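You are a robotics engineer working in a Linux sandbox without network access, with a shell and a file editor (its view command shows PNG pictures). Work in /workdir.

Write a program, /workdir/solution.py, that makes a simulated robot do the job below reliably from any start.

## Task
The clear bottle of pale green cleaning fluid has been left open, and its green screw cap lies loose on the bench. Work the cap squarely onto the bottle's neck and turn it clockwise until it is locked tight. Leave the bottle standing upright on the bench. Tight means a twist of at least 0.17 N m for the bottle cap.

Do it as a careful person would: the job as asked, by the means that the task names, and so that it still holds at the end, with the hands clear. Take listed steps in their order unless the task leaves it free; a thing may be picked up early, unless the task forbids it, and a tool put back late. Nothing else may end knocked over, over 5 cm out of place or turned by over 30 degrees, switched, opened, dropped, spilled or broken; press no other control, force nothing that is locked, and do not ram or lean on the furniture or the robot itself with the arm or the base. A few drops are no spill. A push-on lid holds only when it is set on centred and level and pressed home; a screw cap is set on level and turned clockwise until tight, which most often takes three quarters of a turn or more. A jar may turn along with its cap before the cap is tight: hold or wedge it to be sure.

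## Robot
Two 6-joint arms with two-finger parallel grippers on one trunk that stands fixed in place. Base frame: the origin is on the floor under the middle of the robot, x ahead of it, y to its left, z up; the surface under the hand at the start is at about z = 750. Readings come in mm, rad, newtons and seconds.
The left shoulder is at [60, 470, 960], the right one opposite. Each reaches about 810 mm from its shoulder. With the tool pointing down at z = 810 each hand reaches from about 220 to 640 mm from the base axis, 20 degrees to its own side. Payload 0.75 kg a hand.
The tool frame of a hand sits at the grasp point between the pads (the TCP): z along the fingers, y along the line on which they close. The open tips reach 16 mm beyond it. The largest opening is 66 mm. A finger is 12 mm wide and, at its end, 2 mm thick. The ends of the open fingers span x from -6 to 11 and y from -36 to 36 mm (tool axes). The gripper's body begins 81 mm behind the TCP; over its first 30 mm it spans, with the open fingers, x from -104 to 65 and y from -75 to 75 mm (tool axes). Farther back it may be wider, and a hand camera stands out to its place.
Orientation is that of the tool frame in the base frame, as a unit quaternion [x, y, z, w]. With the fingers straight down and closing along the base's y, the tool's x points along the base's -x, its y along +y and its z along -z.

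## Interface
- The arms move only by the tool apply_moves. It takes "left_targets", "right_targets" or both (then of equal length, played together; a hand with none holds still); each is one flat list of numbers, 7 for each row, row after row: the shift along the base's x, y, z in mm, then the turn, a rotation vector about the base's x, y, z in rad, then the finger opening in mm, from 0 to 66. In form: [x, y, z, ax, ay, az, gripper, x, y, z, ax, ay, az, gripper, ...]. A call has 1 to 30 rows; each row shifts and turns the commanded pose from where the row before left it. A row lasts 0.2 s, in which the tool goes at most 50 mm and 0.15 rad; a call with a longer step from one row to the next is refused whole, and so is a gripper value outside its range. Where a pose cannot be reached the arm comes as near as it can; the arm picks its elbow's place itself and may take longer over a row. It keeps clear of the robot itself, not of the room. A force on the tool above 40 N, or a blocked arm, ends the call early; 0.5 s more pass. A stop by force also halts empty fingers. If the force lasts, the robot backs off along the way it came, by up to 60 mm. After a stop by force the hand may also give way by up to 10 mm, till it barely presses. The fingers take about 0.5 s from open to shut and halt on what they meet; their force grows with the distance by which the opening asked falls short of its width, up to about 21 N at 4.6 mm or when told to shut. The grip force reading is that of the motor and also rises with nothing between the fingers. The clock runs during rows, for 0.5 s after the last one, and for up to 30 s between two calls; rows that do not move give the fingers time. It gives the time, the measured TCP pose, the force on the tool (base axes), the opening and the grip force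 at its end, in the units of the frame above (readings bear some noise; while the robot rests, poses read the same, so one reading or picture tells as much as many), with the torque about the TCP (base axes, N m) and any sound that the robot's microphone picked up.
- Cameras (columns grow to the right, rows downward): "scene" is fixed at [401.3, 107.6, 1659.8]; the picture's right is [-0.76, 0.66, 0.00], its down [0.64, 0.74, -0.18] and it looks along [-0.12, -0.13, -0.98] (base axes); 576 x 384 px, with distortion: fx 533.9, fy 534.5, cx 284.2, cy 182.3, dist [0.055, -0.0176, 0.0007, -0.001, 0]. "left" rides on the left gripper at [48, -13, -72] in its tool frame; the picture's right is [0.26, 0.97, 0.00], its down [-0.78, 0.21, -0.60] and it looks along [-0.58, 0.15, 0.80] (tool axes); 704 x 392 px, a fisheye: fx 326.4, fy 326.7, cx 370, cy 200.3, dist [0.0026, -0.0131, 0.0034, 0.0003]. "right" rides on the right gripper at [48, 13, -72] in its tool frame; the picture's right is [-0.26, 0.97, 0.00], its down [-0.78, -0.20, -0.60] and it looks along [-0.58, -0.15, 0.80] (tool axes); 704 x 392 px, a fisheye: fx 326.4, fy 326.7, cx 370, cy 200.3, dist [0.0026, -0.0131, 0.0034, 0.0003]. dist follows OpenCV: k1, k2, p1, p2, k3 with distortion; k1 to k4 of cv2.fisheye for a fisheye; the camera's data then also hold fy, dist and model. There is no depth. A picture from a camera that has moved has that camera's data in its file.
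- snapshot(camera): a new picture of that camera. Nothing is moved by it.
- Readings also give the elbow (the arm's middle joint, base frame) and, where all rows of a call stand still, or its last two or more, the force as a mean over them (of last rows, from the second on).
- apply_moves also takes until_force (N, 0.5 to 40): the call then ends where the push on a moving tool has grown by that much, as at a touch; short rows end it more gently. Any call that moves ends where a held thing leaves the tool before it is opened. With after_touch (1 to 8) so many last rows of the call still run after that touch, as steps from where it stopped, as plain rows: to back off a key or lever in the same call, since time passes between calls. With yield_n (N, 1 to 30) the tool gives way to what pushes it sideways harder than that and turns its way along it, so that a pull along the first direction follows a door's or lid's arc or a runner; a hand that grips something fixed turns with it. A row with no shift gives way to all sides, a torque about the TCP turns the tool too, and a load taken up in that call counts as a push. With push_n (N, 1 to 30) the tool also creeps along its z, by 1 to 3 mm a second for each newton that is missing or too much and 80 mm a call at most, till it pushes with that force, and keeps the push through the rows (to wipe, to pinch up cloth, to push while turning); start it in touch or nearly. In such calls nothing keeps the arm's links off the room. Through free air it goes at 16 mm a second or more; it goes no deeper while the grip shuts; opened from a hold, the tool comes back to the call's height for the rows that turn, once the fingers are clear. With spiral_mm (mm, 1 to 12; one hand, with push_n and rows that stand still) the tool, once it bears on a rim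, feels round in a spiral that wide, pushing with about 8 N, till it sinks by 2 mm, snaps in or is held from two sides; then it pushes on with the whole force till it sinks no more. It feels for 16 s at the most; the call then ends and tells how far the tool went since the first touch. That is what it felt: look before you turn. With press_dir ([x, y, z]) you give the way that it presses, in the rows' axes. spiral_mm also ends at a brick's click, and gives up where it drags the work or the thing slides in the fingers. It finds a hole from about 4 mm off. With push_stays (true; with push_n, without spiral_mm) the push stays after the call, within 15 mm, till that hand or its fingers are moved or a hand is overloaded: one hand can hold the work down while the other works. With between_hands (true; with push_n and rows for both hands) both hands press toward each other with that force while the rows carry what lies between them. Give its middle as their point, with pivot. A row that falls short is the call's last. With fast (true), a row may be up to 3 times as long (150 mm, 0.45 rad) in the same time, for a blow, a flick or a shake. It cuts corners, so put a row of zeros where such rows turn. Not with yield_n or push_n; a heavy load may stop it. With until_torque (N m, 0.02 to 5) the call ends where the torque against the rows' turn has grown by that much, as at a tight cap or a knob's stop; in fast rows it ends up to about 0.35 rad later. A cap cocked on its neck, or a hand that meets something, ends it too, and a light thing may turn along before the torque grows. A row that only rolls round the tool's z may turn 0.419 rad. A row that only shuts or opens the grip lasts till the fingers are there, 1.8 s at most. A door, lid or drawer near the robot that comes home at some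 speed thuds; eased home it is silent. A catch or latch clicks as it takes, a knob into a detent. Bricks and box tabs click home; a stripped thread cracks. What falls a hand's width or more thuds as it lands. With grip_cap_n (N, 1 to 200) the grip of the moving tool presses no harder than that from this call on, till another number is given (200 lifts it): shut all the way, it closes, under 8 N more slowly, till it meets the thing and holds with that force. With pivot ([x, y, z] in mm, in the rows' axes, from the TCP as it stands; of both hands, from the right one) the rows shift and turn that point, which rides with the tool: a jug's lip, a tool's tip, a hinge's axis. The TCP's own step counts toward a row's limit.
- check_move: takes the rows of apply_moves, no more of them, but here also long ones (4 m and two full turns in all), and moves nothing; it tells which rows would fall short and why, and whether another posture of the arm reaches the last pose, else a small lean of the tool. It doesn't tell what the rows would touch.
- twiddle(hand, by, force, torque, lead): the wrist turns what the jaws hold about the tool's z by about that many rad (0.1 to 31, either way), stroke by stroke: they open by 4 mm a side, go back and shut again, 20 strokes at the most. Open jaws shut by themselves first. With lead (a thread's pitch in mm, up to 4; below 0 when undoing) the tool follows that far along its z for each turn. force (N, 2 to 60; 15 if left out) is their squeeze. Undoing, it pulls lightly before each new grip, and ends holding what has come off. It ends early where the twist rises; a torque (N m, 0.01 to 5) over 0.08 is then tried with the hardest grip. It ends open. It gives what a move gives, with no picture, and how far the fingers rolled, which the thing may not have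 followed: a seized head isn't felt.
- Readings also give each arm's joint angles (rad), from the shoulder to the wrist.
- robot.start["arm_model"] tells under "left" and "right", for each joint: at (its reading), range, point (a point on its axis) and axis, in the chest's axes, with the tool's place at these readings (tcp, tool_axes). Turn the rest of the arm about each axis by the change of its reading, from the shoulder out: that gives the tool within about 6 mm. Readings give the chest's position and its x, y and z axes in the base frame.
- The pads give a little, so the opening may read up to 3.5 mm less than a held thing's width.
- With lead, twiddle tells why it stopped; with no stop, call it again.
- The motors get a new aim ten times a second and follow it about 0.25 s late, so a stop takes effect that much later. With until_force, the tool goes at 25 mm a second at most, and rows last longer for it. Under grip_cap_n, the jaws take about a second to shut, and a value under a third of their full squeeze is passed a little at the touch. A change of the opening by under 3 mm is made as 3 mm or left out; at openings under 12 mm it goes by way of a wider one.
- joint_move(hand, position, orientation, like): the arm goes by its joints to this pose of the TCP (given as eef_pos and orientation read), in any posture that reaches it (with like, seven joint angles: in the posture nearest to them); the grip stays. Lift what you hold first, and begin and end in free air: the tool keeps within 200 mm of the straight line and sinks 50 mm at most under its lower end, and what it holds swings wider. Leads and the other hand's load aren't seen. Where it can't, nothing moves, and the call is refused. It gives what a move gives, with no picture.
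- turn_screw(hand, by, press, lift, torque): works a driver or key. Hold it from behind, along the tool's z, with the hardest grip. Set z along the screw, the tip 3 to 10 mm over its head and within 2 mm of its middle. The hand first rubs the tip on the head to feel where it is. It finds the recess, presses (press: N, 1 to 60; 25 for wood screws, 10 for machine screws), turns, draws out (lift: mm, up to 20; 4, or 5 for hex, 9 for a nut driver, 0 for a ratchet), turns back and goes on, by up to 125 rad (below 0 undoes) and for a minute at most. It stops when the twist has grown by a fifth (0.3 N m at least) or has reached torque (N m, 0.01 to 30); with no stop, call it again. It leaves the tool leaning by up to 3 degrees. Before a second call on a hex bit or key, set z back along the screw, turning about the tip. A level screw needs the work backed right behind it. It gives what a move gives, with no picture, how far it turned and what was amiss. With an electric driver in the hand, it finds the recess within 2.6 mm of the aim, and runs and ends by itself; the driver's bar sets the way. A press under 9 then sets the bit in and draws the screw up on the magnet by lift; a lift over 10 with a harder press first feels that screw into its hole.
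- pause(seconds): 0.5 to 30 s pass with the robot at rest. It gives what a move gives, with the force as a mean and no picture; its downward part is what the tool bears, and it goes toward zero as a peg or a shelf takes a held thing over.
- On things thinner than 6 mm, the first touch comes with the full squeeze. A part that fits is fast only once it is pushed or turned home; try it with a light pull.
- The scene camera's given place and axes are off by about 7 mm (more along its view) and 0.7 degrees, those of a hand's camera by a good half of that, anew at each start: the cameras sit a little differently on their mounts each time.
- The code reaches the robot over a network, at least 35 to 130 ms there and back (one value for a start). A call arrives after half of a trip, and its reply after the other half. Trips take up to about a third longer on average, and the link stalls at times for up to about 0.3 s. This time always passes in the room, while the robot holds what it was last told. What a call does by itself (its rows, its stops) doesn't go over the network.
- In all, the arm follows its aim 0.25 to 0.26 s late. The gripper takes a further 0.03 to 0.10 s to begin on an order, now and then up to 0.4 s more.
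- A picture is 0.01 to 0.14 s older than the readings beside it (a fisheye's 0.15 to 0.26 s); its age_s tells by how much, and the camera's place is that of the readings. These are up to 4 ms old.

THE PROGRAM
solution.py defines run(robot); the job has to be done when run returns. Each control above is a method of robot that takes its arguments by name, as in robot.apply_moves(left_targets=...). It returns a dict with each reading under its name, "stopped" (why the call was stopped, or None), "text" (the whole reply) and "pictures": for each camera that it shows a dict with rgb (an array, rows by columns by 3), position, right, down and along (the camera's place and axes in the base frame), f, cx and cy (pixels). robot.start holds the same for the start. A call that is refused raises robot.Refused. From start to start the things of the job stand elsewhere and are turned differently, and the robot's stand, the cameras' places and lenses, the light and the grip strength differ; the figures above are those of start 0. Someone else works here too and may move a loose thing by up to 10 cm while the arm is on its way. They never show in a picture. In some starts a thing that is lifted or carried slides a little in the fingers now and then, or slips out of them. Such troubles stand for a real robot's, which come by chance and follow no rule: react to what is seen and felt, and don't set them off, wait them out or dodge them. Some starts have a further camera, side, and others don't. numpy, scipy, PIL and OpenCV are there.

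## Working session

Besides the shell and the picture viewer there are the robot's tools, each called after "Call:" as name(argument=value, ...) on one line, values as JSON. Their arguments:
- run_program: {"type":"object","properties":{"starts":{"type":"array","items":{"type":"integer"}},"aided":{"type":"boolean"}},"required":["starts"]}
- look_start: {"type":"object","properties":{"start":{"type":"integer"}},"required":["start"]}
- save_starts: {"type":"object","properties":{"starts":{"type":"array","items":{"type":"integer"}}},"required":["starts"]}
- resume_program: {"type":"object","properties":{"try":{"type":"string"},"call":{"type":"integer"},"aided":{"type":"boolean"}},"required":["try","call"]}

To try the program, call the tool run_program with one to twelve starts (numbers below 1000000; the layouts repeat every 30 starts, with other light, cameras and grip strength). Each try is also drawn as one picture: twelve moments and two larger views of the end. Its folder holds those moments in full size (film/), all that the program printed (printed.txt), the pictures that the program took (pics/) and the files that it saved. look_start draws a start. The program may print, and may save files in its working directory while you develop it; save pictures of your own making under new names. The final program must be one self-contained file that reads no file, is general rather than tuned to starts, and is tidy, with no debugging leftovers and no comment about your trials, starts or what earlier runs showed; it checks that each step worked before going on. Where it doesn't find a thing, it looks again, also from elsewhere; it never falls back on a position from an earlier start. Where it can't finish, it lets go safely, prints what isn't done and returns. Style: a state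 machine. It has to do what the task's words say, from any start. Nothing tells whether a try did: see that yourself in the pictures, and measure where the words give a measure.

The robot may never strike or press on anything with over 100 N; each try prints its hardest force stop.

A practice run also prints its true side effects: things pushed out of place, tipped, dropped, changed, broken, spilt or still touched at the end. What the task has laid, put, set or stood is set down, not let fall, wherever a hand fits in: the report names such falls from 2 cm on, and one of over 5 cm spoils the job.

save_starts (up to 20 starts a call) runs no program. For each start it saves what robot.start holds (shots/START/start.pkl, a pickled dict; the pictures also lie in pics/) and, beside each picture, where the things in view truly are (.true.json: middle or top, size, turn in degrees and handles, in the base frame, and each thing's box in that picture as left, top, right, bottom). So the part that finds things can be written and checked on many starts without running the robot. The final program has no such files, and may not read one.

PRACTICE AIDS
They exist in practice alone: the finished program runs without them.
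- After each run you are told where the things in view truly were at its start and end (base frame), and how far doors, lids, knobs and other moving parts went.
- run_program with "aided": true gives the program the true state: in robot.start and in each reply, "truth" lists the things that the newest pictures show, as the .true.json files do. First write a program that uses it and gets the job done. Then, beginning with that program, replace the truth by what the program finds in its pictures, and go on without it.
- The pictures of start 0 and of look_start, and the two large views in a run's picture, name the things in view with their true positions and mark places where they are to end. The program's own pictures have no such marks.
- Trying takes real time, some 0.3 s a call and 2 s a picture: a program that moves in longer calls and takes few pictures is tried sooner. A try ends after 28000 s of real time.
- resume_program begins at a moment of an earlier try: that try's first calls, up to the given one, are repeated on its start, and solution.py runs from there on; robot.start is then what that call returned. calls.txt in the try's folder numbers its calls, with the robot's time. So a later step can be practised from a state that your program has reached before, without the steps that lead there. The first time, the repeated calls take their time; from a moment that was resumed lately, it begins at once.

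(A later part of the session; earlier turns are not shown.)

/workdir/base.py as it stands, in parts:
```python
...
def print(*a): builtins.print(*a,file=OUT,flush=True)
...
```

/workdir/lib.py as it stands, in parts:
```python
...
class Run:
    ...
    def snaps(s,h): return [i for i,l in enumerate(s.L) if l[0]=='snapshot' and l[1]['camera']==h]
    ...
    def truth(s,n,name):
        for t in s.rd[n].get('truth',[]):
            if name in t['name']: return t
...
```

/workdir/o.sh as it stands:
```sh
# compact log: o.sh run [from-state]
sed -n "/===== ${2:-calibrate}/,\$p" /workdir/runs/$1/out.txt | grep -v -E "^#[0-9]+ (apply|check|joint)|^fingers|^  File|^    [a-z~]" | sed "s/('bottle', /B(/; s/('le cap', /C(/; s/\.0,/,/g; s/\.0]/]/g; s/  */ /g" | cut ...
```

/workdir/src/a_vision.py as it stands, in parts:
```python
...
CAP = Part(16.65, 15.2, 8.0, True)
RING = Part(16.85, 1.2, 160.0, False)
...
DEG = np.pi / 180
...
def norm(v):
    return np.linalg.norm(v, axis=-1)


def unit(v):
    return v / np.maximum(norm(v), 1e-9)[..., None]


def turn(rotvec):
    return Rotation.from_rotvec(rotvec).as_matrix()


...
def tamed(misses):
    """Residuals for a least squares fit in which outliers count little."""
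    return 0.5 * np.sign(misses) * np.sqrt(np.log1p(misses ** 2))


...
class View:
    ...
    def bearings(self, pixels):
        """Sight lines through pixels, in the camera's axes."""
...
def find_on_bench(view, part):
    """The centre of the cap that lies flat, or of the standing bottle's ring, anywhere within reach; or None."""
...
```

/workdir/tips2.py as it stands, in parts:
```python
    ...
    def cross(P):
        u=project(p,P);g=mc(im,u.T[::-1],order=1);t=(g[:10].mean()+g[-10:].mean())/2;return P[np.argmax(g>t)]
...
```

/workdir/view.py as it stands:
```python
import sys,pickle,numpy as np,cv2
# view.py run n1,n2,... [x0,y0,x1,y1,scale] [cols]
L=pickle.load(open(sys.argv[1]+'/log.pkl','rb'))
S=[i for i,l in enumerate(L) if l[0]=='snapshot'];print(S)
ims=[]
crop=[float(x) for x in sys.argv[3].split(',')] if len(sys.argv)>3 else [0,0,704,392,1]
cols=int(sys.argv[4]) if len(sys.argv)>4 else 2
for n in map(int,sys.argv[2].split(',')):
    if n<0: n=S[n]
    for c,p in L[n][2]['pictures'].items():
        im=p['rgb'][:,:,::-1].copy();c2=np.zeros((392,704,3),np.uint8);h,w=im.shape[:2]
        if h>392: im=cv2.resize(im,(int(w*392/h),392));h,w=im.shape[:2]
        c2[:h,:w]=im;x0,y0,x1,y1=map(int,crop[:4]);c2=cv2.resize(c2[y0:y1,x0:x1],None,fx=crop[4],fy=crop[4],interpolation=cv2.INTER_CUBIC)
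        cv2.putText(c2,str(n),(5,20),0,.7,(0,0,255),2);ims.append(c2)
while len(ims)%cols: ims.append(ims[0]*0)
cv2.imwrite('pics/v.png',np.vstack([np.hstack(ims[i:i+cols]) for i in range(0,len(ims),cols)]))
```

```bash
cd /workdir && sh o.sh 015_start3 pick_cap | grep -v miss; sh o.sh 015_start1 | grep -v "^#"
```

```text
===== pick_cap
#68 snap right B([490, 107, 839], 65, 0) C([420, -50, 758], -90, 0)
found cap [406.14 -38.51 758.57] 1. 1.
attitude 90 0 26.53
#72 snap right B([490, 107, 839], 65, 0) C([420, -50, 758], -90, 0)
found cap [404.27 -39.66 760.57] 1. 1.
#76 snap right B([490, 107, 839], 65, 0) C([420, -50, 758], -90, 0)
found cap [404.15 -39.47 760.09] 1. 0.97
#80 snap right B([490, 107, 839], 65, 0) C([420, -50, 758], -90, 0)
found cap [404.36 -39.66 760.15] 1. 1.
expected [0.88 0. 7.86] [ -0.03 -0.3 -57.3 ]
#89 snap right B([489, 107, 839], 65, 0) C([422, -49, 779], -90, 0)
near cap [405.35 -38.47 780.62] [-0.13 -0.36 57.29] 1. 0.86
in hand [0.38 0.54 8.08] [ 0.43 -0.3 -57.29]
===== carry_bottle
#92 snap left B([489, 107, 839], 65, 0) C([410, -247, 789], -89, 1)
#96 snap left B([490, 107, 851], 65, 0) C([410, -247, 789], -89, 1)
slid 0
#99 snap left B([472, 82, 854], 62, 0) C([410, -247, 789], -89, 1)
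slid 0
#102 snap left B([454, 56, 847], 59, 3) C([410, -247, 789], -89, 1)
slid 3
#105 snap left B([435, 31, 844], 56, 3) C([410, -248, 789], -89, 1)
slid 3
#108 snap left B([417, 7, 842], 53, 3) C([410, -248, 789], -89, 1)
slid 4
set down at [ -70.47 -102.49 7.61]
===== regrip_bottle
#118 snap left B([421, 3, 839], 53, 0) C([410, -248, 789], -89, 1)
near ring [430.11 6.82 911.59] [ 0. 0. 57.3] 0.78 0.57
===== carry_bottle
#126 snap left B([421, 3, 839], 53, 0) C([410, -251, 778], -89, 1)
#130 snap left B([422, 2, 850], 52, 0) C([411, -250, 779], -89, 1)
slid 0
#133 snap left B([403, -22, 854], 50, 0) C([411, -250, 779], -89, 1)
slid 1
#136 snap left B([384, -48, 852], 47, 0) C([411, -250, 779], -89, 1)
slid 0
#139 snap left B([367, -72, 849], 45, 0) C([412, -250, 779], -89, 1)
slid 0
set down at [-53.43 -75.31 -0.13]
===== seat_cap
#147 snap right B([368, -73, 839], 45, 0) C([435, -108, 958], -72, 0)
near cap [417.95 -96.25 960.32] [ 0.46 0.29 57.29] 1. 0.92
in hand [0.21 0.28 8.6 ] [ 0.32 -0.3 -57.29]
#150 snap right B([368, -73, 839], 45, 0) C([361, -44, 959], -75, 1)
near ring [364.13 -87.15 916.25] [-0.31 0.37 57.29] 0.36 0.22
near ring [362.65 -62.25 898.52] [-0.31 0.37 57.29] 0.18 0.18
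near ring [362.7 -62.37 898.18] [-0.31 0.37 57.29] 0.18 0.12
Traceback (most recent call last):
<run_path>.Trouble: no neck

cpu 10.84
===== calibrate
 miss [-0.6 -1. 3. 0.35 0.46 0.04] of [ 42.8 -160.3 -96.9]
 miss [-2.2 -1.5 -2.7 -0.56 -0.11 -0.32] of [70.7 71.1 7.1]
 miss [ 2.3 -0.4 4.7 0.62 0.93 0.43] of [ -68. -128.7 22.4]
 miss [-2.2 0.1 -2.5 -0.01 0.24 0.32] of [ 87.8 40.5 -39.6]
 miss [ 1.9 -0.3 -1.6 -0.98 -0.38 -0.9 ] of [-107.8 90. 57.5]
 miss [-2. 0.8 -0.9 -0.17 0.06 -0.02] of [ 78.2 -19.7 -53.4]
 miss [ 1. -0.2 2. 0.57 1.41 -0.18] of [-68.2 -70.9 0.6]
cal right [-0. 0.12 0.17 2.51 -1.14 -2.32 -0.1 -0.14 0.2 ] [-4.65 3.39 -1.69] doubt [0.7 0.21 0.19 0.07 0.07 0.19] 1780 0.2
calibrated True
 miss [-1.2 1.6 -3.9 0.78 -0. -0.14] of [ 19.1 -129.2 -82.5]
 miss [-0. 0.1 -2.4 0.01 0. 0.4 ] of [ 51.2 -81.5 3.8]
 miss [ 0.9 -0.7 3.5 -0.25 0.56 -0.75] of [-90. 109.9 42.3]
 miss [-2. 1.2 -0.8 -0.1 0.38 0.11] of [ 99.2 -39.3 -53.6]
 miss [ 2.5 -1.2 -2.3 0.95 -0.51 0.48] of [-88.1 -71. 40.6]
 miss [-1.3 0.7 -1.2 -0.32 1.37 -0.4 ] of [87.6 31.2 22.4]
 miss [-0.3 0.2 3.9 -0.15 -0.19 -0.2 ] of [-98.7 109.4 -39. ]
cal left [ 0. -0.14 -0.12 0.46 1.28 0.56 -0.12 -0.3 -0.44] [-2.28 3.96 7.2 ] doubt [0.7 0.29 0.18 0.09 0.07 0.19] 1300 0.22
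calibrated True
===== grip_bottle
found ring [473.9 150.55 914.52] 1. 0.97
 miss [-0.08 -0.38 -3.31 -0.14 -0.04 -0.25] of [138.56 -20.9 -10.79]
found ring [475.73 150.54 913.24] 1. 0.82
 miss [-4.03 1.9 9.33 -0.95 -1.06 -0.3 ] of [ 2.64 -2.26 -155.53]
 miss [-0.23 1.03 -1.64 0.2 0.07 0.29] of [ 4.03 -1.9 -9.33]
near ring [476.9 149.62 912.84] [ 0. 0. 57.3] 0.77 1.
 miss [-0.2 -0.1 -3.21 0.05 0.26 -0.45] of [ 24.3 -19.52 1.14]
 miss [-0.55 0.68 -2.92 0.42 0.11 0.15] of [0.2 0.1 3.21]
 miss [ 0.06 0.17 -0.92 0.13 0.04 0.1 ] of [ 0.55 -0.68 2.92]
 miss [ 0.97 -0.6 2.55 -0.34 -0.06 0.24] of [ 14.21 -11.14 0.92]
 miss [-0.4 -0.28 0.85 -0.09 -0.12 -0.31] of [-0.97 0.6 -2.55]
 miss [ 0.23 0.53 -1.69 0.08 0.14 0.36] of [13.09 -9.47 -0.85]
===== pick_cap
found cap [416.03 7.09 753.18] 1. 0.9
attitude 78 0 22.51
 miss [-1.71 -2.77 -4.99 -0.18 0.41 0.06] of [ 57.12 164.13 -95.31]
found cap [416.11 6.34 754.51] 1. 1.
 miss [-1.52 -2.04 -3.73 -0.16 0.04 0.1 ] of [ 35.66 47.45 -68.71]
 miss [ 0.22 -0.07 -1.46 -0.28 0.14 -0.22] of [1.52 2.04 3.73]
found cap [416.06 6.25 755.23] 1. 1.
 miss [-1.06 -0.15 -2.11 -0.12 0.16 0.2 ] of [ 3.46 5.05 -28.26]
 miss [ 0.12 0.16 -0.14 -0.11 -0.07 -0.06] of [1.06 0.15 2.11]
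found cap [415.8 6.16 754.78] 1. 0.99
 miss [-1.04 -1.5 -0.21 -0.23 0.12 -0.12] of [ 2.62 3.65 -23.88]
 miss [-0.34 -0.5 0.6 -0.03 -0.04 -0.12] of [1.04 1.5 0.21]
expected [ 2.71 -0. 10.68] [-12.42 0.19 -55.93]
 miss [ 0.37 0.08 -3.74 -0.27 0.14 -0.02] of [ 0. 0. 20.]
near cap [416.25 7.7 771.46] [ 0.2 0.34 57.29] 0.98 0.83
in hand [ 1.14 0.13 10.49] [-12.51 0.19 -55.91]
===== carry_bottle
 miss [ 1.27 3.56 13.12 0.46 -0.81 0.28] of [ -15.71 -246.72 8.05]
 miss [-0.82 -0.12 0.64 0.23 0.28 -0.13] of [ -1.27 -3.56 -13.12]
 miss [-2.45 1.59 -8.77 0.43 0.75 -0.32] of [ 0.14 -0.04 12. ]
 miss [ 0.41 -0.65 -1.07 0.23 0.29 0.09] of [ 2.45 -1.59 8.77]
slid 0
 miss [ 0.5 0.66 4.05 -0.3 -0.27 0.12] of [-14.8 -30.71 1.07]
slid 0
 miss [ 0.03 0.19 -0.61 -0.11 -0.01 -0.02] of [-15.08 -31.83 -4.15]
slid 0
 miss [-0.35 0.43 -0.95 -0.09 0.14 -0.14] of [-14.61 -31.37 0.51]
slid -5
 miss [-0.08 0.3 -1.6 0.19 0.01 -0.05] of [ 0. 0. -5.]
 miss [ 0.38 -0.61 0.69 -0.17 -0.36 -0.2 ] of [ 0.08 -0.3 -5. ]
 miss [ 1.25 -1.04 4.59 -0.39 -0.38 0.29] of [-0.38 0.61 -5. ]
 miss [ 0.8 -1.12 4.9 -0.36 -0.55 -0.24] of [-1.25 1.04 -5. ]
 miss [ 0.99 -1.13 4.9 -0.52 -0.58 -0.05] of [-0.8 1.12 -5. ]
set down at [-43.48 -93.97 -0.36]
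===== regrip_bottle
 miss [-0.18 1.84 -3.45 0.3 0.79 0.43] of [-43.43 48.37 0. ]
 miss [-1.3 -0.79 -2.3 0.2 0.12 -0.12] of [ 0.91 -2.62 5.31]
near ring [433.9 56.3 912.2] [ 0. 0. 57.3] 0.78 0.61
 miss [ 0.31 0.24 0.77 0.05 0.13 -0.37] of [ 21.06 -20.15 1.56]
 miss [-0.02 0.65 -1.68 0.21 -0.23 0.17] of [ 11.74 -13.61 -0.77]
 miss [-0.25 0.53 -1.52 -0.16 0.21 0.08] of [ 10.73 -12.54 1.68]
===== carry_bottle
 miss [ 0.38 -1.85 -1.05 -0.48 -0.14 0.02] of [ 0.5 -0.56 -0.96]
 miss [ -1.5 1.62 -10.28 1.01 0.96 0.31] of [-0.05 -0.1 12. ]
 miss [ 0.11 -0.2 0.51 -0.22 -0.07 -0.13] of [ 1.5 -1.62 10.28]
slid 1
 miss [ 0.03 0.6 2.17 0.12 -0.08 -0.14] of [-14.85 -31.14 -0.71]
slid 0
 miss [ 0.45 -0.21 -1.07 0.07 0.06 0.09] of [-14.76 -31.95 -2.27]
slid 0
 miss [-0.7 1.04 -3.4 0.16 0.37 -0.19] of [-15.17 -31.16 0.87]
slid -1
 miss [ 0.76 0.03 0.26 -0.18 0.01 0.28] of [-14.13 -32.41 3.2 ]
slid -1
 miss [ 0.21 0.19 -1.61 0.14 -0.27 0.03] of [ 0. 0. -5.]
 miss [-0.28 0.7 1.1 0.21 0.17 0.04] of [-0.21 -0.19 -5. ]
 miss [-0.29 -2.02 3.5 -0.23 -0.3 -0.55] of [ 0.28 -0.7 -5. ]
 miss [ 0.38 -1.17 4.97 -0.88 -0.45 0.17] of [ 0.29 2.02 -5. ]
 miss [ 0.61 -1.93 4.52 -0.44 -0.39 -0.32] of [-0.38 1.17 -5. ]
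set down at [ -58.12 -127.03 -0.13]
===== seat_cap
 miss [ 3.25 3.41 -2.9 -0.01 0.55 0.06] of [ 0. 0. 195.89]
 miss [ 1.04 -2.22 -1.77 -0. 0.09 -0.34] of [ 6.4 131.87 -7.1 ]
near cap [ 410.93 -107.68 962.44] [-0.32 -0.52 57.29] 1. 0.86
in hand [ 1.12 -0.06 10.45] [-11.86 0.19 -56.05]
 miss [-0.84 0.37 -0.43 -0.4 -0.14 0.23] of [-76.22 61.79 1.77]
near ring [379.54 -63.33 908.46] [-0.27 0.52 57.29] 1. 0.96
near ring [382.1 -63.17 905.86] [-0.27 0.52 57.29] 0.76 0.76
near ring [379.57 -63.45 908.69] [-0.27 0.52 57.29] 0.76 0.75
 miss [-1.35 0.02 0.03 0.25 0.1 -0.02] of [ 45.47 -17.66 -13.38]
 miss [ 1.14 -1.18 -0.44 -0.08 -0.32 -0.03] of [ 1.41 -0.12 -11.03]
 miss [ 0.11 0.54 0.27 -0.12 0.04 0.01] of [-1.14 1.18 0.44]
OFFSET [-0.04 0.8 31.37]
 miss [-0.86 0.25 -0.46 0.15 0.19 -0.02] of [ 0. 0. -5.]
 miss [-0.05 0.91 3.79 0.29 -0.14 0.1 ] of [ 0.86 -0.25 -5. ]
 miss [ 1.07 1.46 4.9 0.69 -0.68 -0.2 ] of [ 0.05 -0.91 -5. ]
 miss [-0.43 -1.22 -4.53 -0.35 0.45 -0.08] of [-1.07 -1.46 -5. ]
OFFSET [-0.55 -0.49 15.06]
===== screw_cap
 miss [ 0.67 0.04 -5.97 -0.63 0.36 0.11] of [ 0. 0. 25.]
 miss [-0.12 0.36 0.79 0.03 0.05 0.04] of [-0.67 -0.04 5.97]
 miss [ 0.36 -2.13 0.46 -2.47 2.57 -0.02] of [ 1.26 1.48 -6.6 ]
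 miss [-0.33 0.9 -2.62 -0.18 0.23 0.16] of [-0.36 2.13 -0.46]
 miss [ 0.08 0.31 -0.43 -0.13 0.01 0.06] of [ 0.33 -0.9 2.62]
near cap [379.46 -62.88 925.1 ] [-0.27 0.52 57.29] 1. 0.6
 miss [-0.74 -0.59 2.43 0.2 0.09 -0.35] of [ 0.13 -0.5 -20.57]
 miss [ 0.96 0.09 1.82 0.46 -0.44 0. ] of [ 0.74 0.59 -2.43]
 miss [-1.07 -0.12 -1.13 -0.31 0.19 0.01] of [-0.96 -0.09 -1.82]
 miss [ 0.05 -0.01 -1.8 -0.05 0.13 0. ] of [1.07 0.12 1.13]
 miss [-0.17 -0.21 -0.04 -0.25 -0.03 -0.09] of [-0.05 0.01 1.8 ]
 miss [-0.11 -0.11 1.75 -0.17 -0.13 0.48] of [ 0. 0. -2.16]
 miss [-0.02 0.18 0.22 -0.31 -0.38 -0.15] of [ 0. 0. -0.16]
 miss [-0.2 -0.01 -0.23 -0.21 -0.45 0.25] of [ 0. 0. -0.16]
 miss [ 0.08 0.2 0. -0.71 -0.29 -0.03] of [ 0. 0. -0.16]
 miss [-0.48 -0.4 0.03 -0.3 -0.24 -0.25] of [ 0. 0. -0.16]
 miss [-0.41 0.1 -0.04 -0.3 -0.23 0.32] of [ 0. 0. -0.16]
 miss [ 0. 0.1 0.07 -0.29 -0.17 -0.03] of [ 0. 0. -0.16]
 miss [-0.1 0.1 -0.04 -0.26 -0.23 -0.11] of [ 0. 0. -0.16]
 miss [-0.41 -0. 0.15 -0.38 -0.23 -0.06] of [ 0. 0. -0.16]
 miss [-0.19 -0.19 0.27 -0.35 -0.14 0.03] of [ 0. 0. -0.16]
 miss [-0.21 0.29 0.14 -0.46 -0.23 -0.04] of [ 0. 0. -0.16]
 miss [ 0. 0.1 0.17 -0.43 -0.19 0.07] of [ 0. 0. -0.16]
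 miss [ 0.2 0.1 0.06 -0.36 -0.3 0.08] of [ 0. 0. -0.16]
 miss [ 0.11 -0.1 0.07 -0.35 -0.24 -0.03] of [ 0. 0. -0.16]
 miss [-0. -0.1 0.05 -0.5 -0.18 0. ] of [ 0. 0. -0.16]
 miss [ 0.41 0.1 -0.03 -0.39 -0.26 -0.14] of [ 0. 0. -0.16]
 miss [ 0.1 0.19 -0.54 -0.41 -0.26 0.69] of [ 0. 0. -0.16]
 miss [ 0.22 -0.09 -0.22 -0.23 -0.06 0.47] of [ 0. 0. -0.04]
 miss [-0.18 0.1 -0.31 0.12 -0. -0.16] of [ 0. 0. -0.04]
 miss [-0.52 -0.11 0.1 -0.18 0. 0.03] of [ 0. 0. -0.04]
 miss [ 0.1 0.4 -0.05 -0.07 -0.06 0.27] of [ 0. 0. -0.04]
 miss [ 0. 0.1 -0.05 0.03 -0.13 -0.05] of [ 0. 0. -0.04]
 miss [-0.41 -0.1 0.12 -0.11 -0.11 0.37] of [ 0. 0. -0.04]
 miss [-0.79 0.71 0.2 0.17 0.11 0.68] of [ 0. 0. -0.04]
torques [-0.01 0.1 0.09 0.05 0.04 0.02 0.04 0.03 0.07 0.05 0. 0.07 0.05 0.06 0.07 0.09 0.23 0.28 0.31 0.38 0.38 0.35 0.45 0.55]
===== let_go
 miss [ 1.9 0.39 -3.35 -0.32 0.04 -0.34] of [ 0. 0. 60.]
 miss [-0.36 0.45 -1.87 0.09 0.17 0.18] of [-35.53 60.31 0. ]
near cap [377.16 -59.65 922.09] [ 0. 0. 57.3] 1. 0.75
cpu 12.28
```

```bash
cd /workdir && python3 view.py runs/015_start3 147,150,92,102,108,139
```

```text
[3, 6, 9, 12, 15, 18, 21, 24, 27, 30, 33, 36, 39, 42, 44, 47, 57, 68, 72, 76, 80, 89, 92, 96, 99, 102, 105, 108, 118, 126, 130, 133, 136, 139, 147, 150]
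```

View /workdir/pics/v.png

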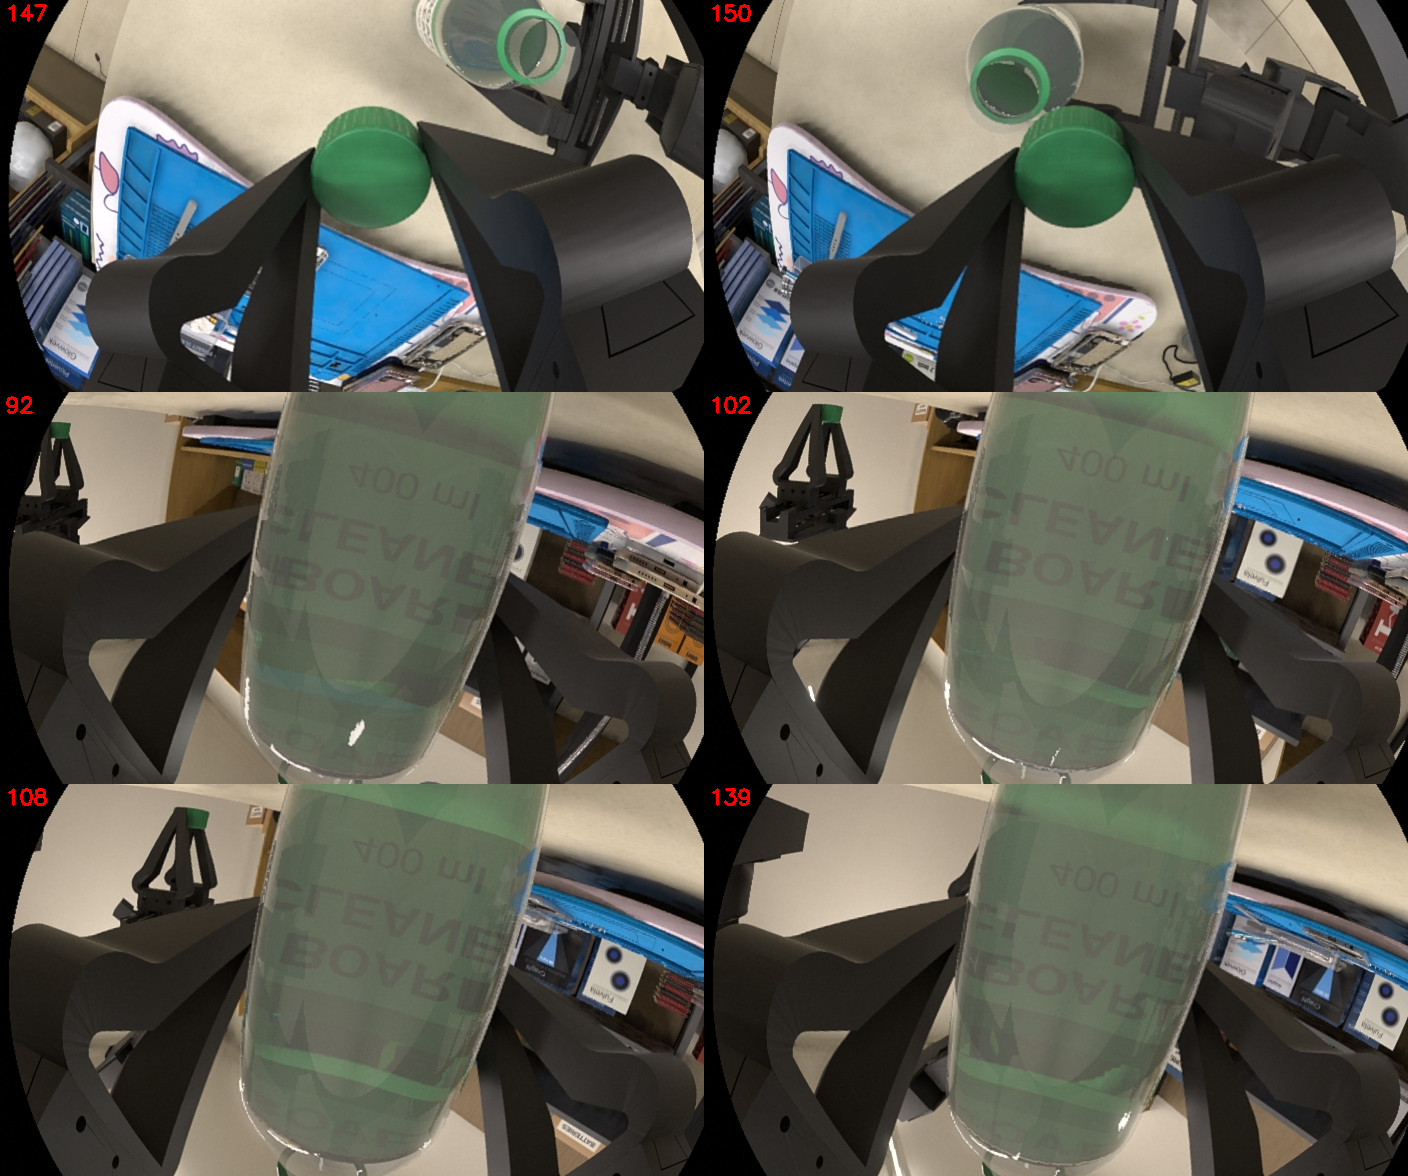

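```bash
cd /workdir && ls runs | tr '\n' ' ' && cat > t5.py <<'E'
from lib import *
def details(views):
    brightest = np.max([view.light for view in views], axis=0)
    room = cv2.erode((brightest > 110).astype(np.uint8), np.ones((13, 13)))
    sift = cv2.SIFT_create(1200, contrastThreshold=0.02, enable_precise_upscale=True)
    out=[]
    for view in views:
        points, marks = sift.detectAndCompute(cv2.cvtColor(view.rgb, cv2.COLOR_RGB2GRAY), room)
        out.append((view.bearings([point.pt for point in points]), unit(np.sqrt(marks))))
    return out
def match(A,B):
    gaps = np.sqrt(np.maximum(2 - 2 * A[1] @ B[1].T, 0))
    nearest, two = gaps.argmin(1), np.partition(gaps, 1, axis=1)
    clear = (two[:, 0] < 0.8 * two[:, 1]) & (gaps.argmin(0)[nearest] == np.arange(len(gaps)))
    a, b = A[0][clear], B[0][nearest[clear]]
    if len(a)<20: return None
    _, fits = cv2.findEssentialMat(a[:, :2] / a[:, 2:], b[:, :2] / b[:, 2:], np.eye(3), cv2.RANSAC, 0.999, 0.005)
    if fits is None or fits.sum()<18: return None
    k=np.flatnonzero(fits);return a[k],b[k]
for name in sys.argv[1:]:
    r=Run(name);S={h:r.snaps(h)[:7] for h in r.arm};V={h:[r.view(n) for n in S[h]] for h in S};D={h:details(V[h]) for h in S}
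    P=[]
    for i in range(7):
        for j in range(7):
            m=match(D['right'][i],D['left'][j])
            if m: 
                a,b=m;va,vb=V['right'][i].pose,V['left'][j].pose
                P.append(np.stack([np.tile(va.p,(len(a),1)),a@va.R.T,np.tile(vb.p,(len(a),1)),b@vb.R.T]))
    npairs=len(P);P=np.concatenate(P,1)
    R,L=r.arm['right'],r.arm['left']
    def res(x):
        Ra,Rb=turn(R.axes[0]*x[0]*DEG),turn(L.axes[0]*x[1]*DEG)
        pa=(P[0]-R.points[0])@Ra.T+R.points[0];pb=(P[2]-L.points[0])@Rb.T+L.points[0];a=P[1]@Ra.T;b=P[3]@Rb.T
        base=unit(pb-pa);ca,cb=np.cross(base,a),np.cross(base,b)
        return 326*(ca*b).sum(1)/np.hypot(norm(ca),norm(cb))
    x=np.zeros(2)
    for s in(10,4,1.5):
        f=least_squares(lambda x:np.append(tamed(res(x)/s),x),x);x=f.x
    print(name,npairs,P.shape[1],'j1',x,'doubt',np.sqrt(np.diag(np.linalg.inv(f.jac.T@f.jac))),'med',np.median(abs(res(x))),np.median(abs(res(x*0))))
    for h,k,part,nm in(('right',0,CAP,'cap'),('left',1,RING,'fluid')):
        n=r.snaps(h)[8];a=r.arm[h];c=find_on_bench(r.view(n),part);t=np.array(r.truth(n,'bottle cap' if nm=='cap' else nm)['centre']);t[2]=750+part.level
        c2=turn(a.axes[0]*x[k]*DEG)@(c-a.points[0])+a.points[0]
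        print('   ',h,c-t,c2-t)
E
python3 t5.py 015_start0 015_start1 015_start2 015_start3 015_start5 015_start6
```

```text
003_start0 004_start0 004_start16 004_start3 005_start10 006_start10 007_start10 008_start10 009_start10 010_start10 011_start1 011_start2 011_start4 011_start5 011_start6 011_start7 012_start10 013_start10 013_start5 013_start6 014_start10 014_start5 014_start6 015_start0 015_start1 015_start2 015_start3 015_start5 015_start6 015_start0 28 1014 j1 [0.5  0.92] doubt [0.11 0.07] med 1.0156978347387282 1.6531805599124256
    right [ 5.4  -2.48  1.57] [1.76 0.68 1.57]
    left [-1.78  6.72  7.02] [-7.76  0.26  7.02]
015_start1 15 464 j1 [-1.55  0.28] doubt [0.22 0.1 ] med 1.1055604553249507 1.8674276849355533
    right [-3.92  6.09 -3.4 ] [ 8.8  -3.69 -3.4 ]
    left [-4.25 -1.64  3.19] [-5.84 -3.7   3.19]
015_start2 29 1077 j1 [ 0.82 -0.49] doubt [0.08 0.07] med 1.1498886146800693 0.9392969460361829
    right [ 7.86 -2.87 -0.03] [ 1.82  2.38 -0.03]
    left [-5.41 -5.52  1.16] [-2.69 -3.07  1.16]
015_start3 22 889 j1 [-1.66  0.86] doubt [0.12 0.08] med 0.7275122587038423 1.3161699210838878
    right [-15.6   10.35   2.64] [-3.28  0.19  2.64]
    left [8.55 4.63 2.48] [ 3.12 -1.92  2.48]
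015_start5 20 619 j1 [-0.51 -1.31] doubt [0.15 0.1 ] med 1.5307485443927231 2.668021154776576
    right [-10.44   6.71   1.32] [-6.2   3.13  1.32]
    left [-4.86 -7.91 -0.16] [ 3.14  2.06 -0.16]
015_start6 28 1077 j1 [-0.13  0.69] doubt [0.07 0.05] med 0.22066826775180493 0.9235164647966619
    right [ 2.27 -0.92  0.55] [ 3.22 -1.74  0.55]
    left [7.79 2.3  0.2 ] [ 2.99 -1.2   0.2 ]
```

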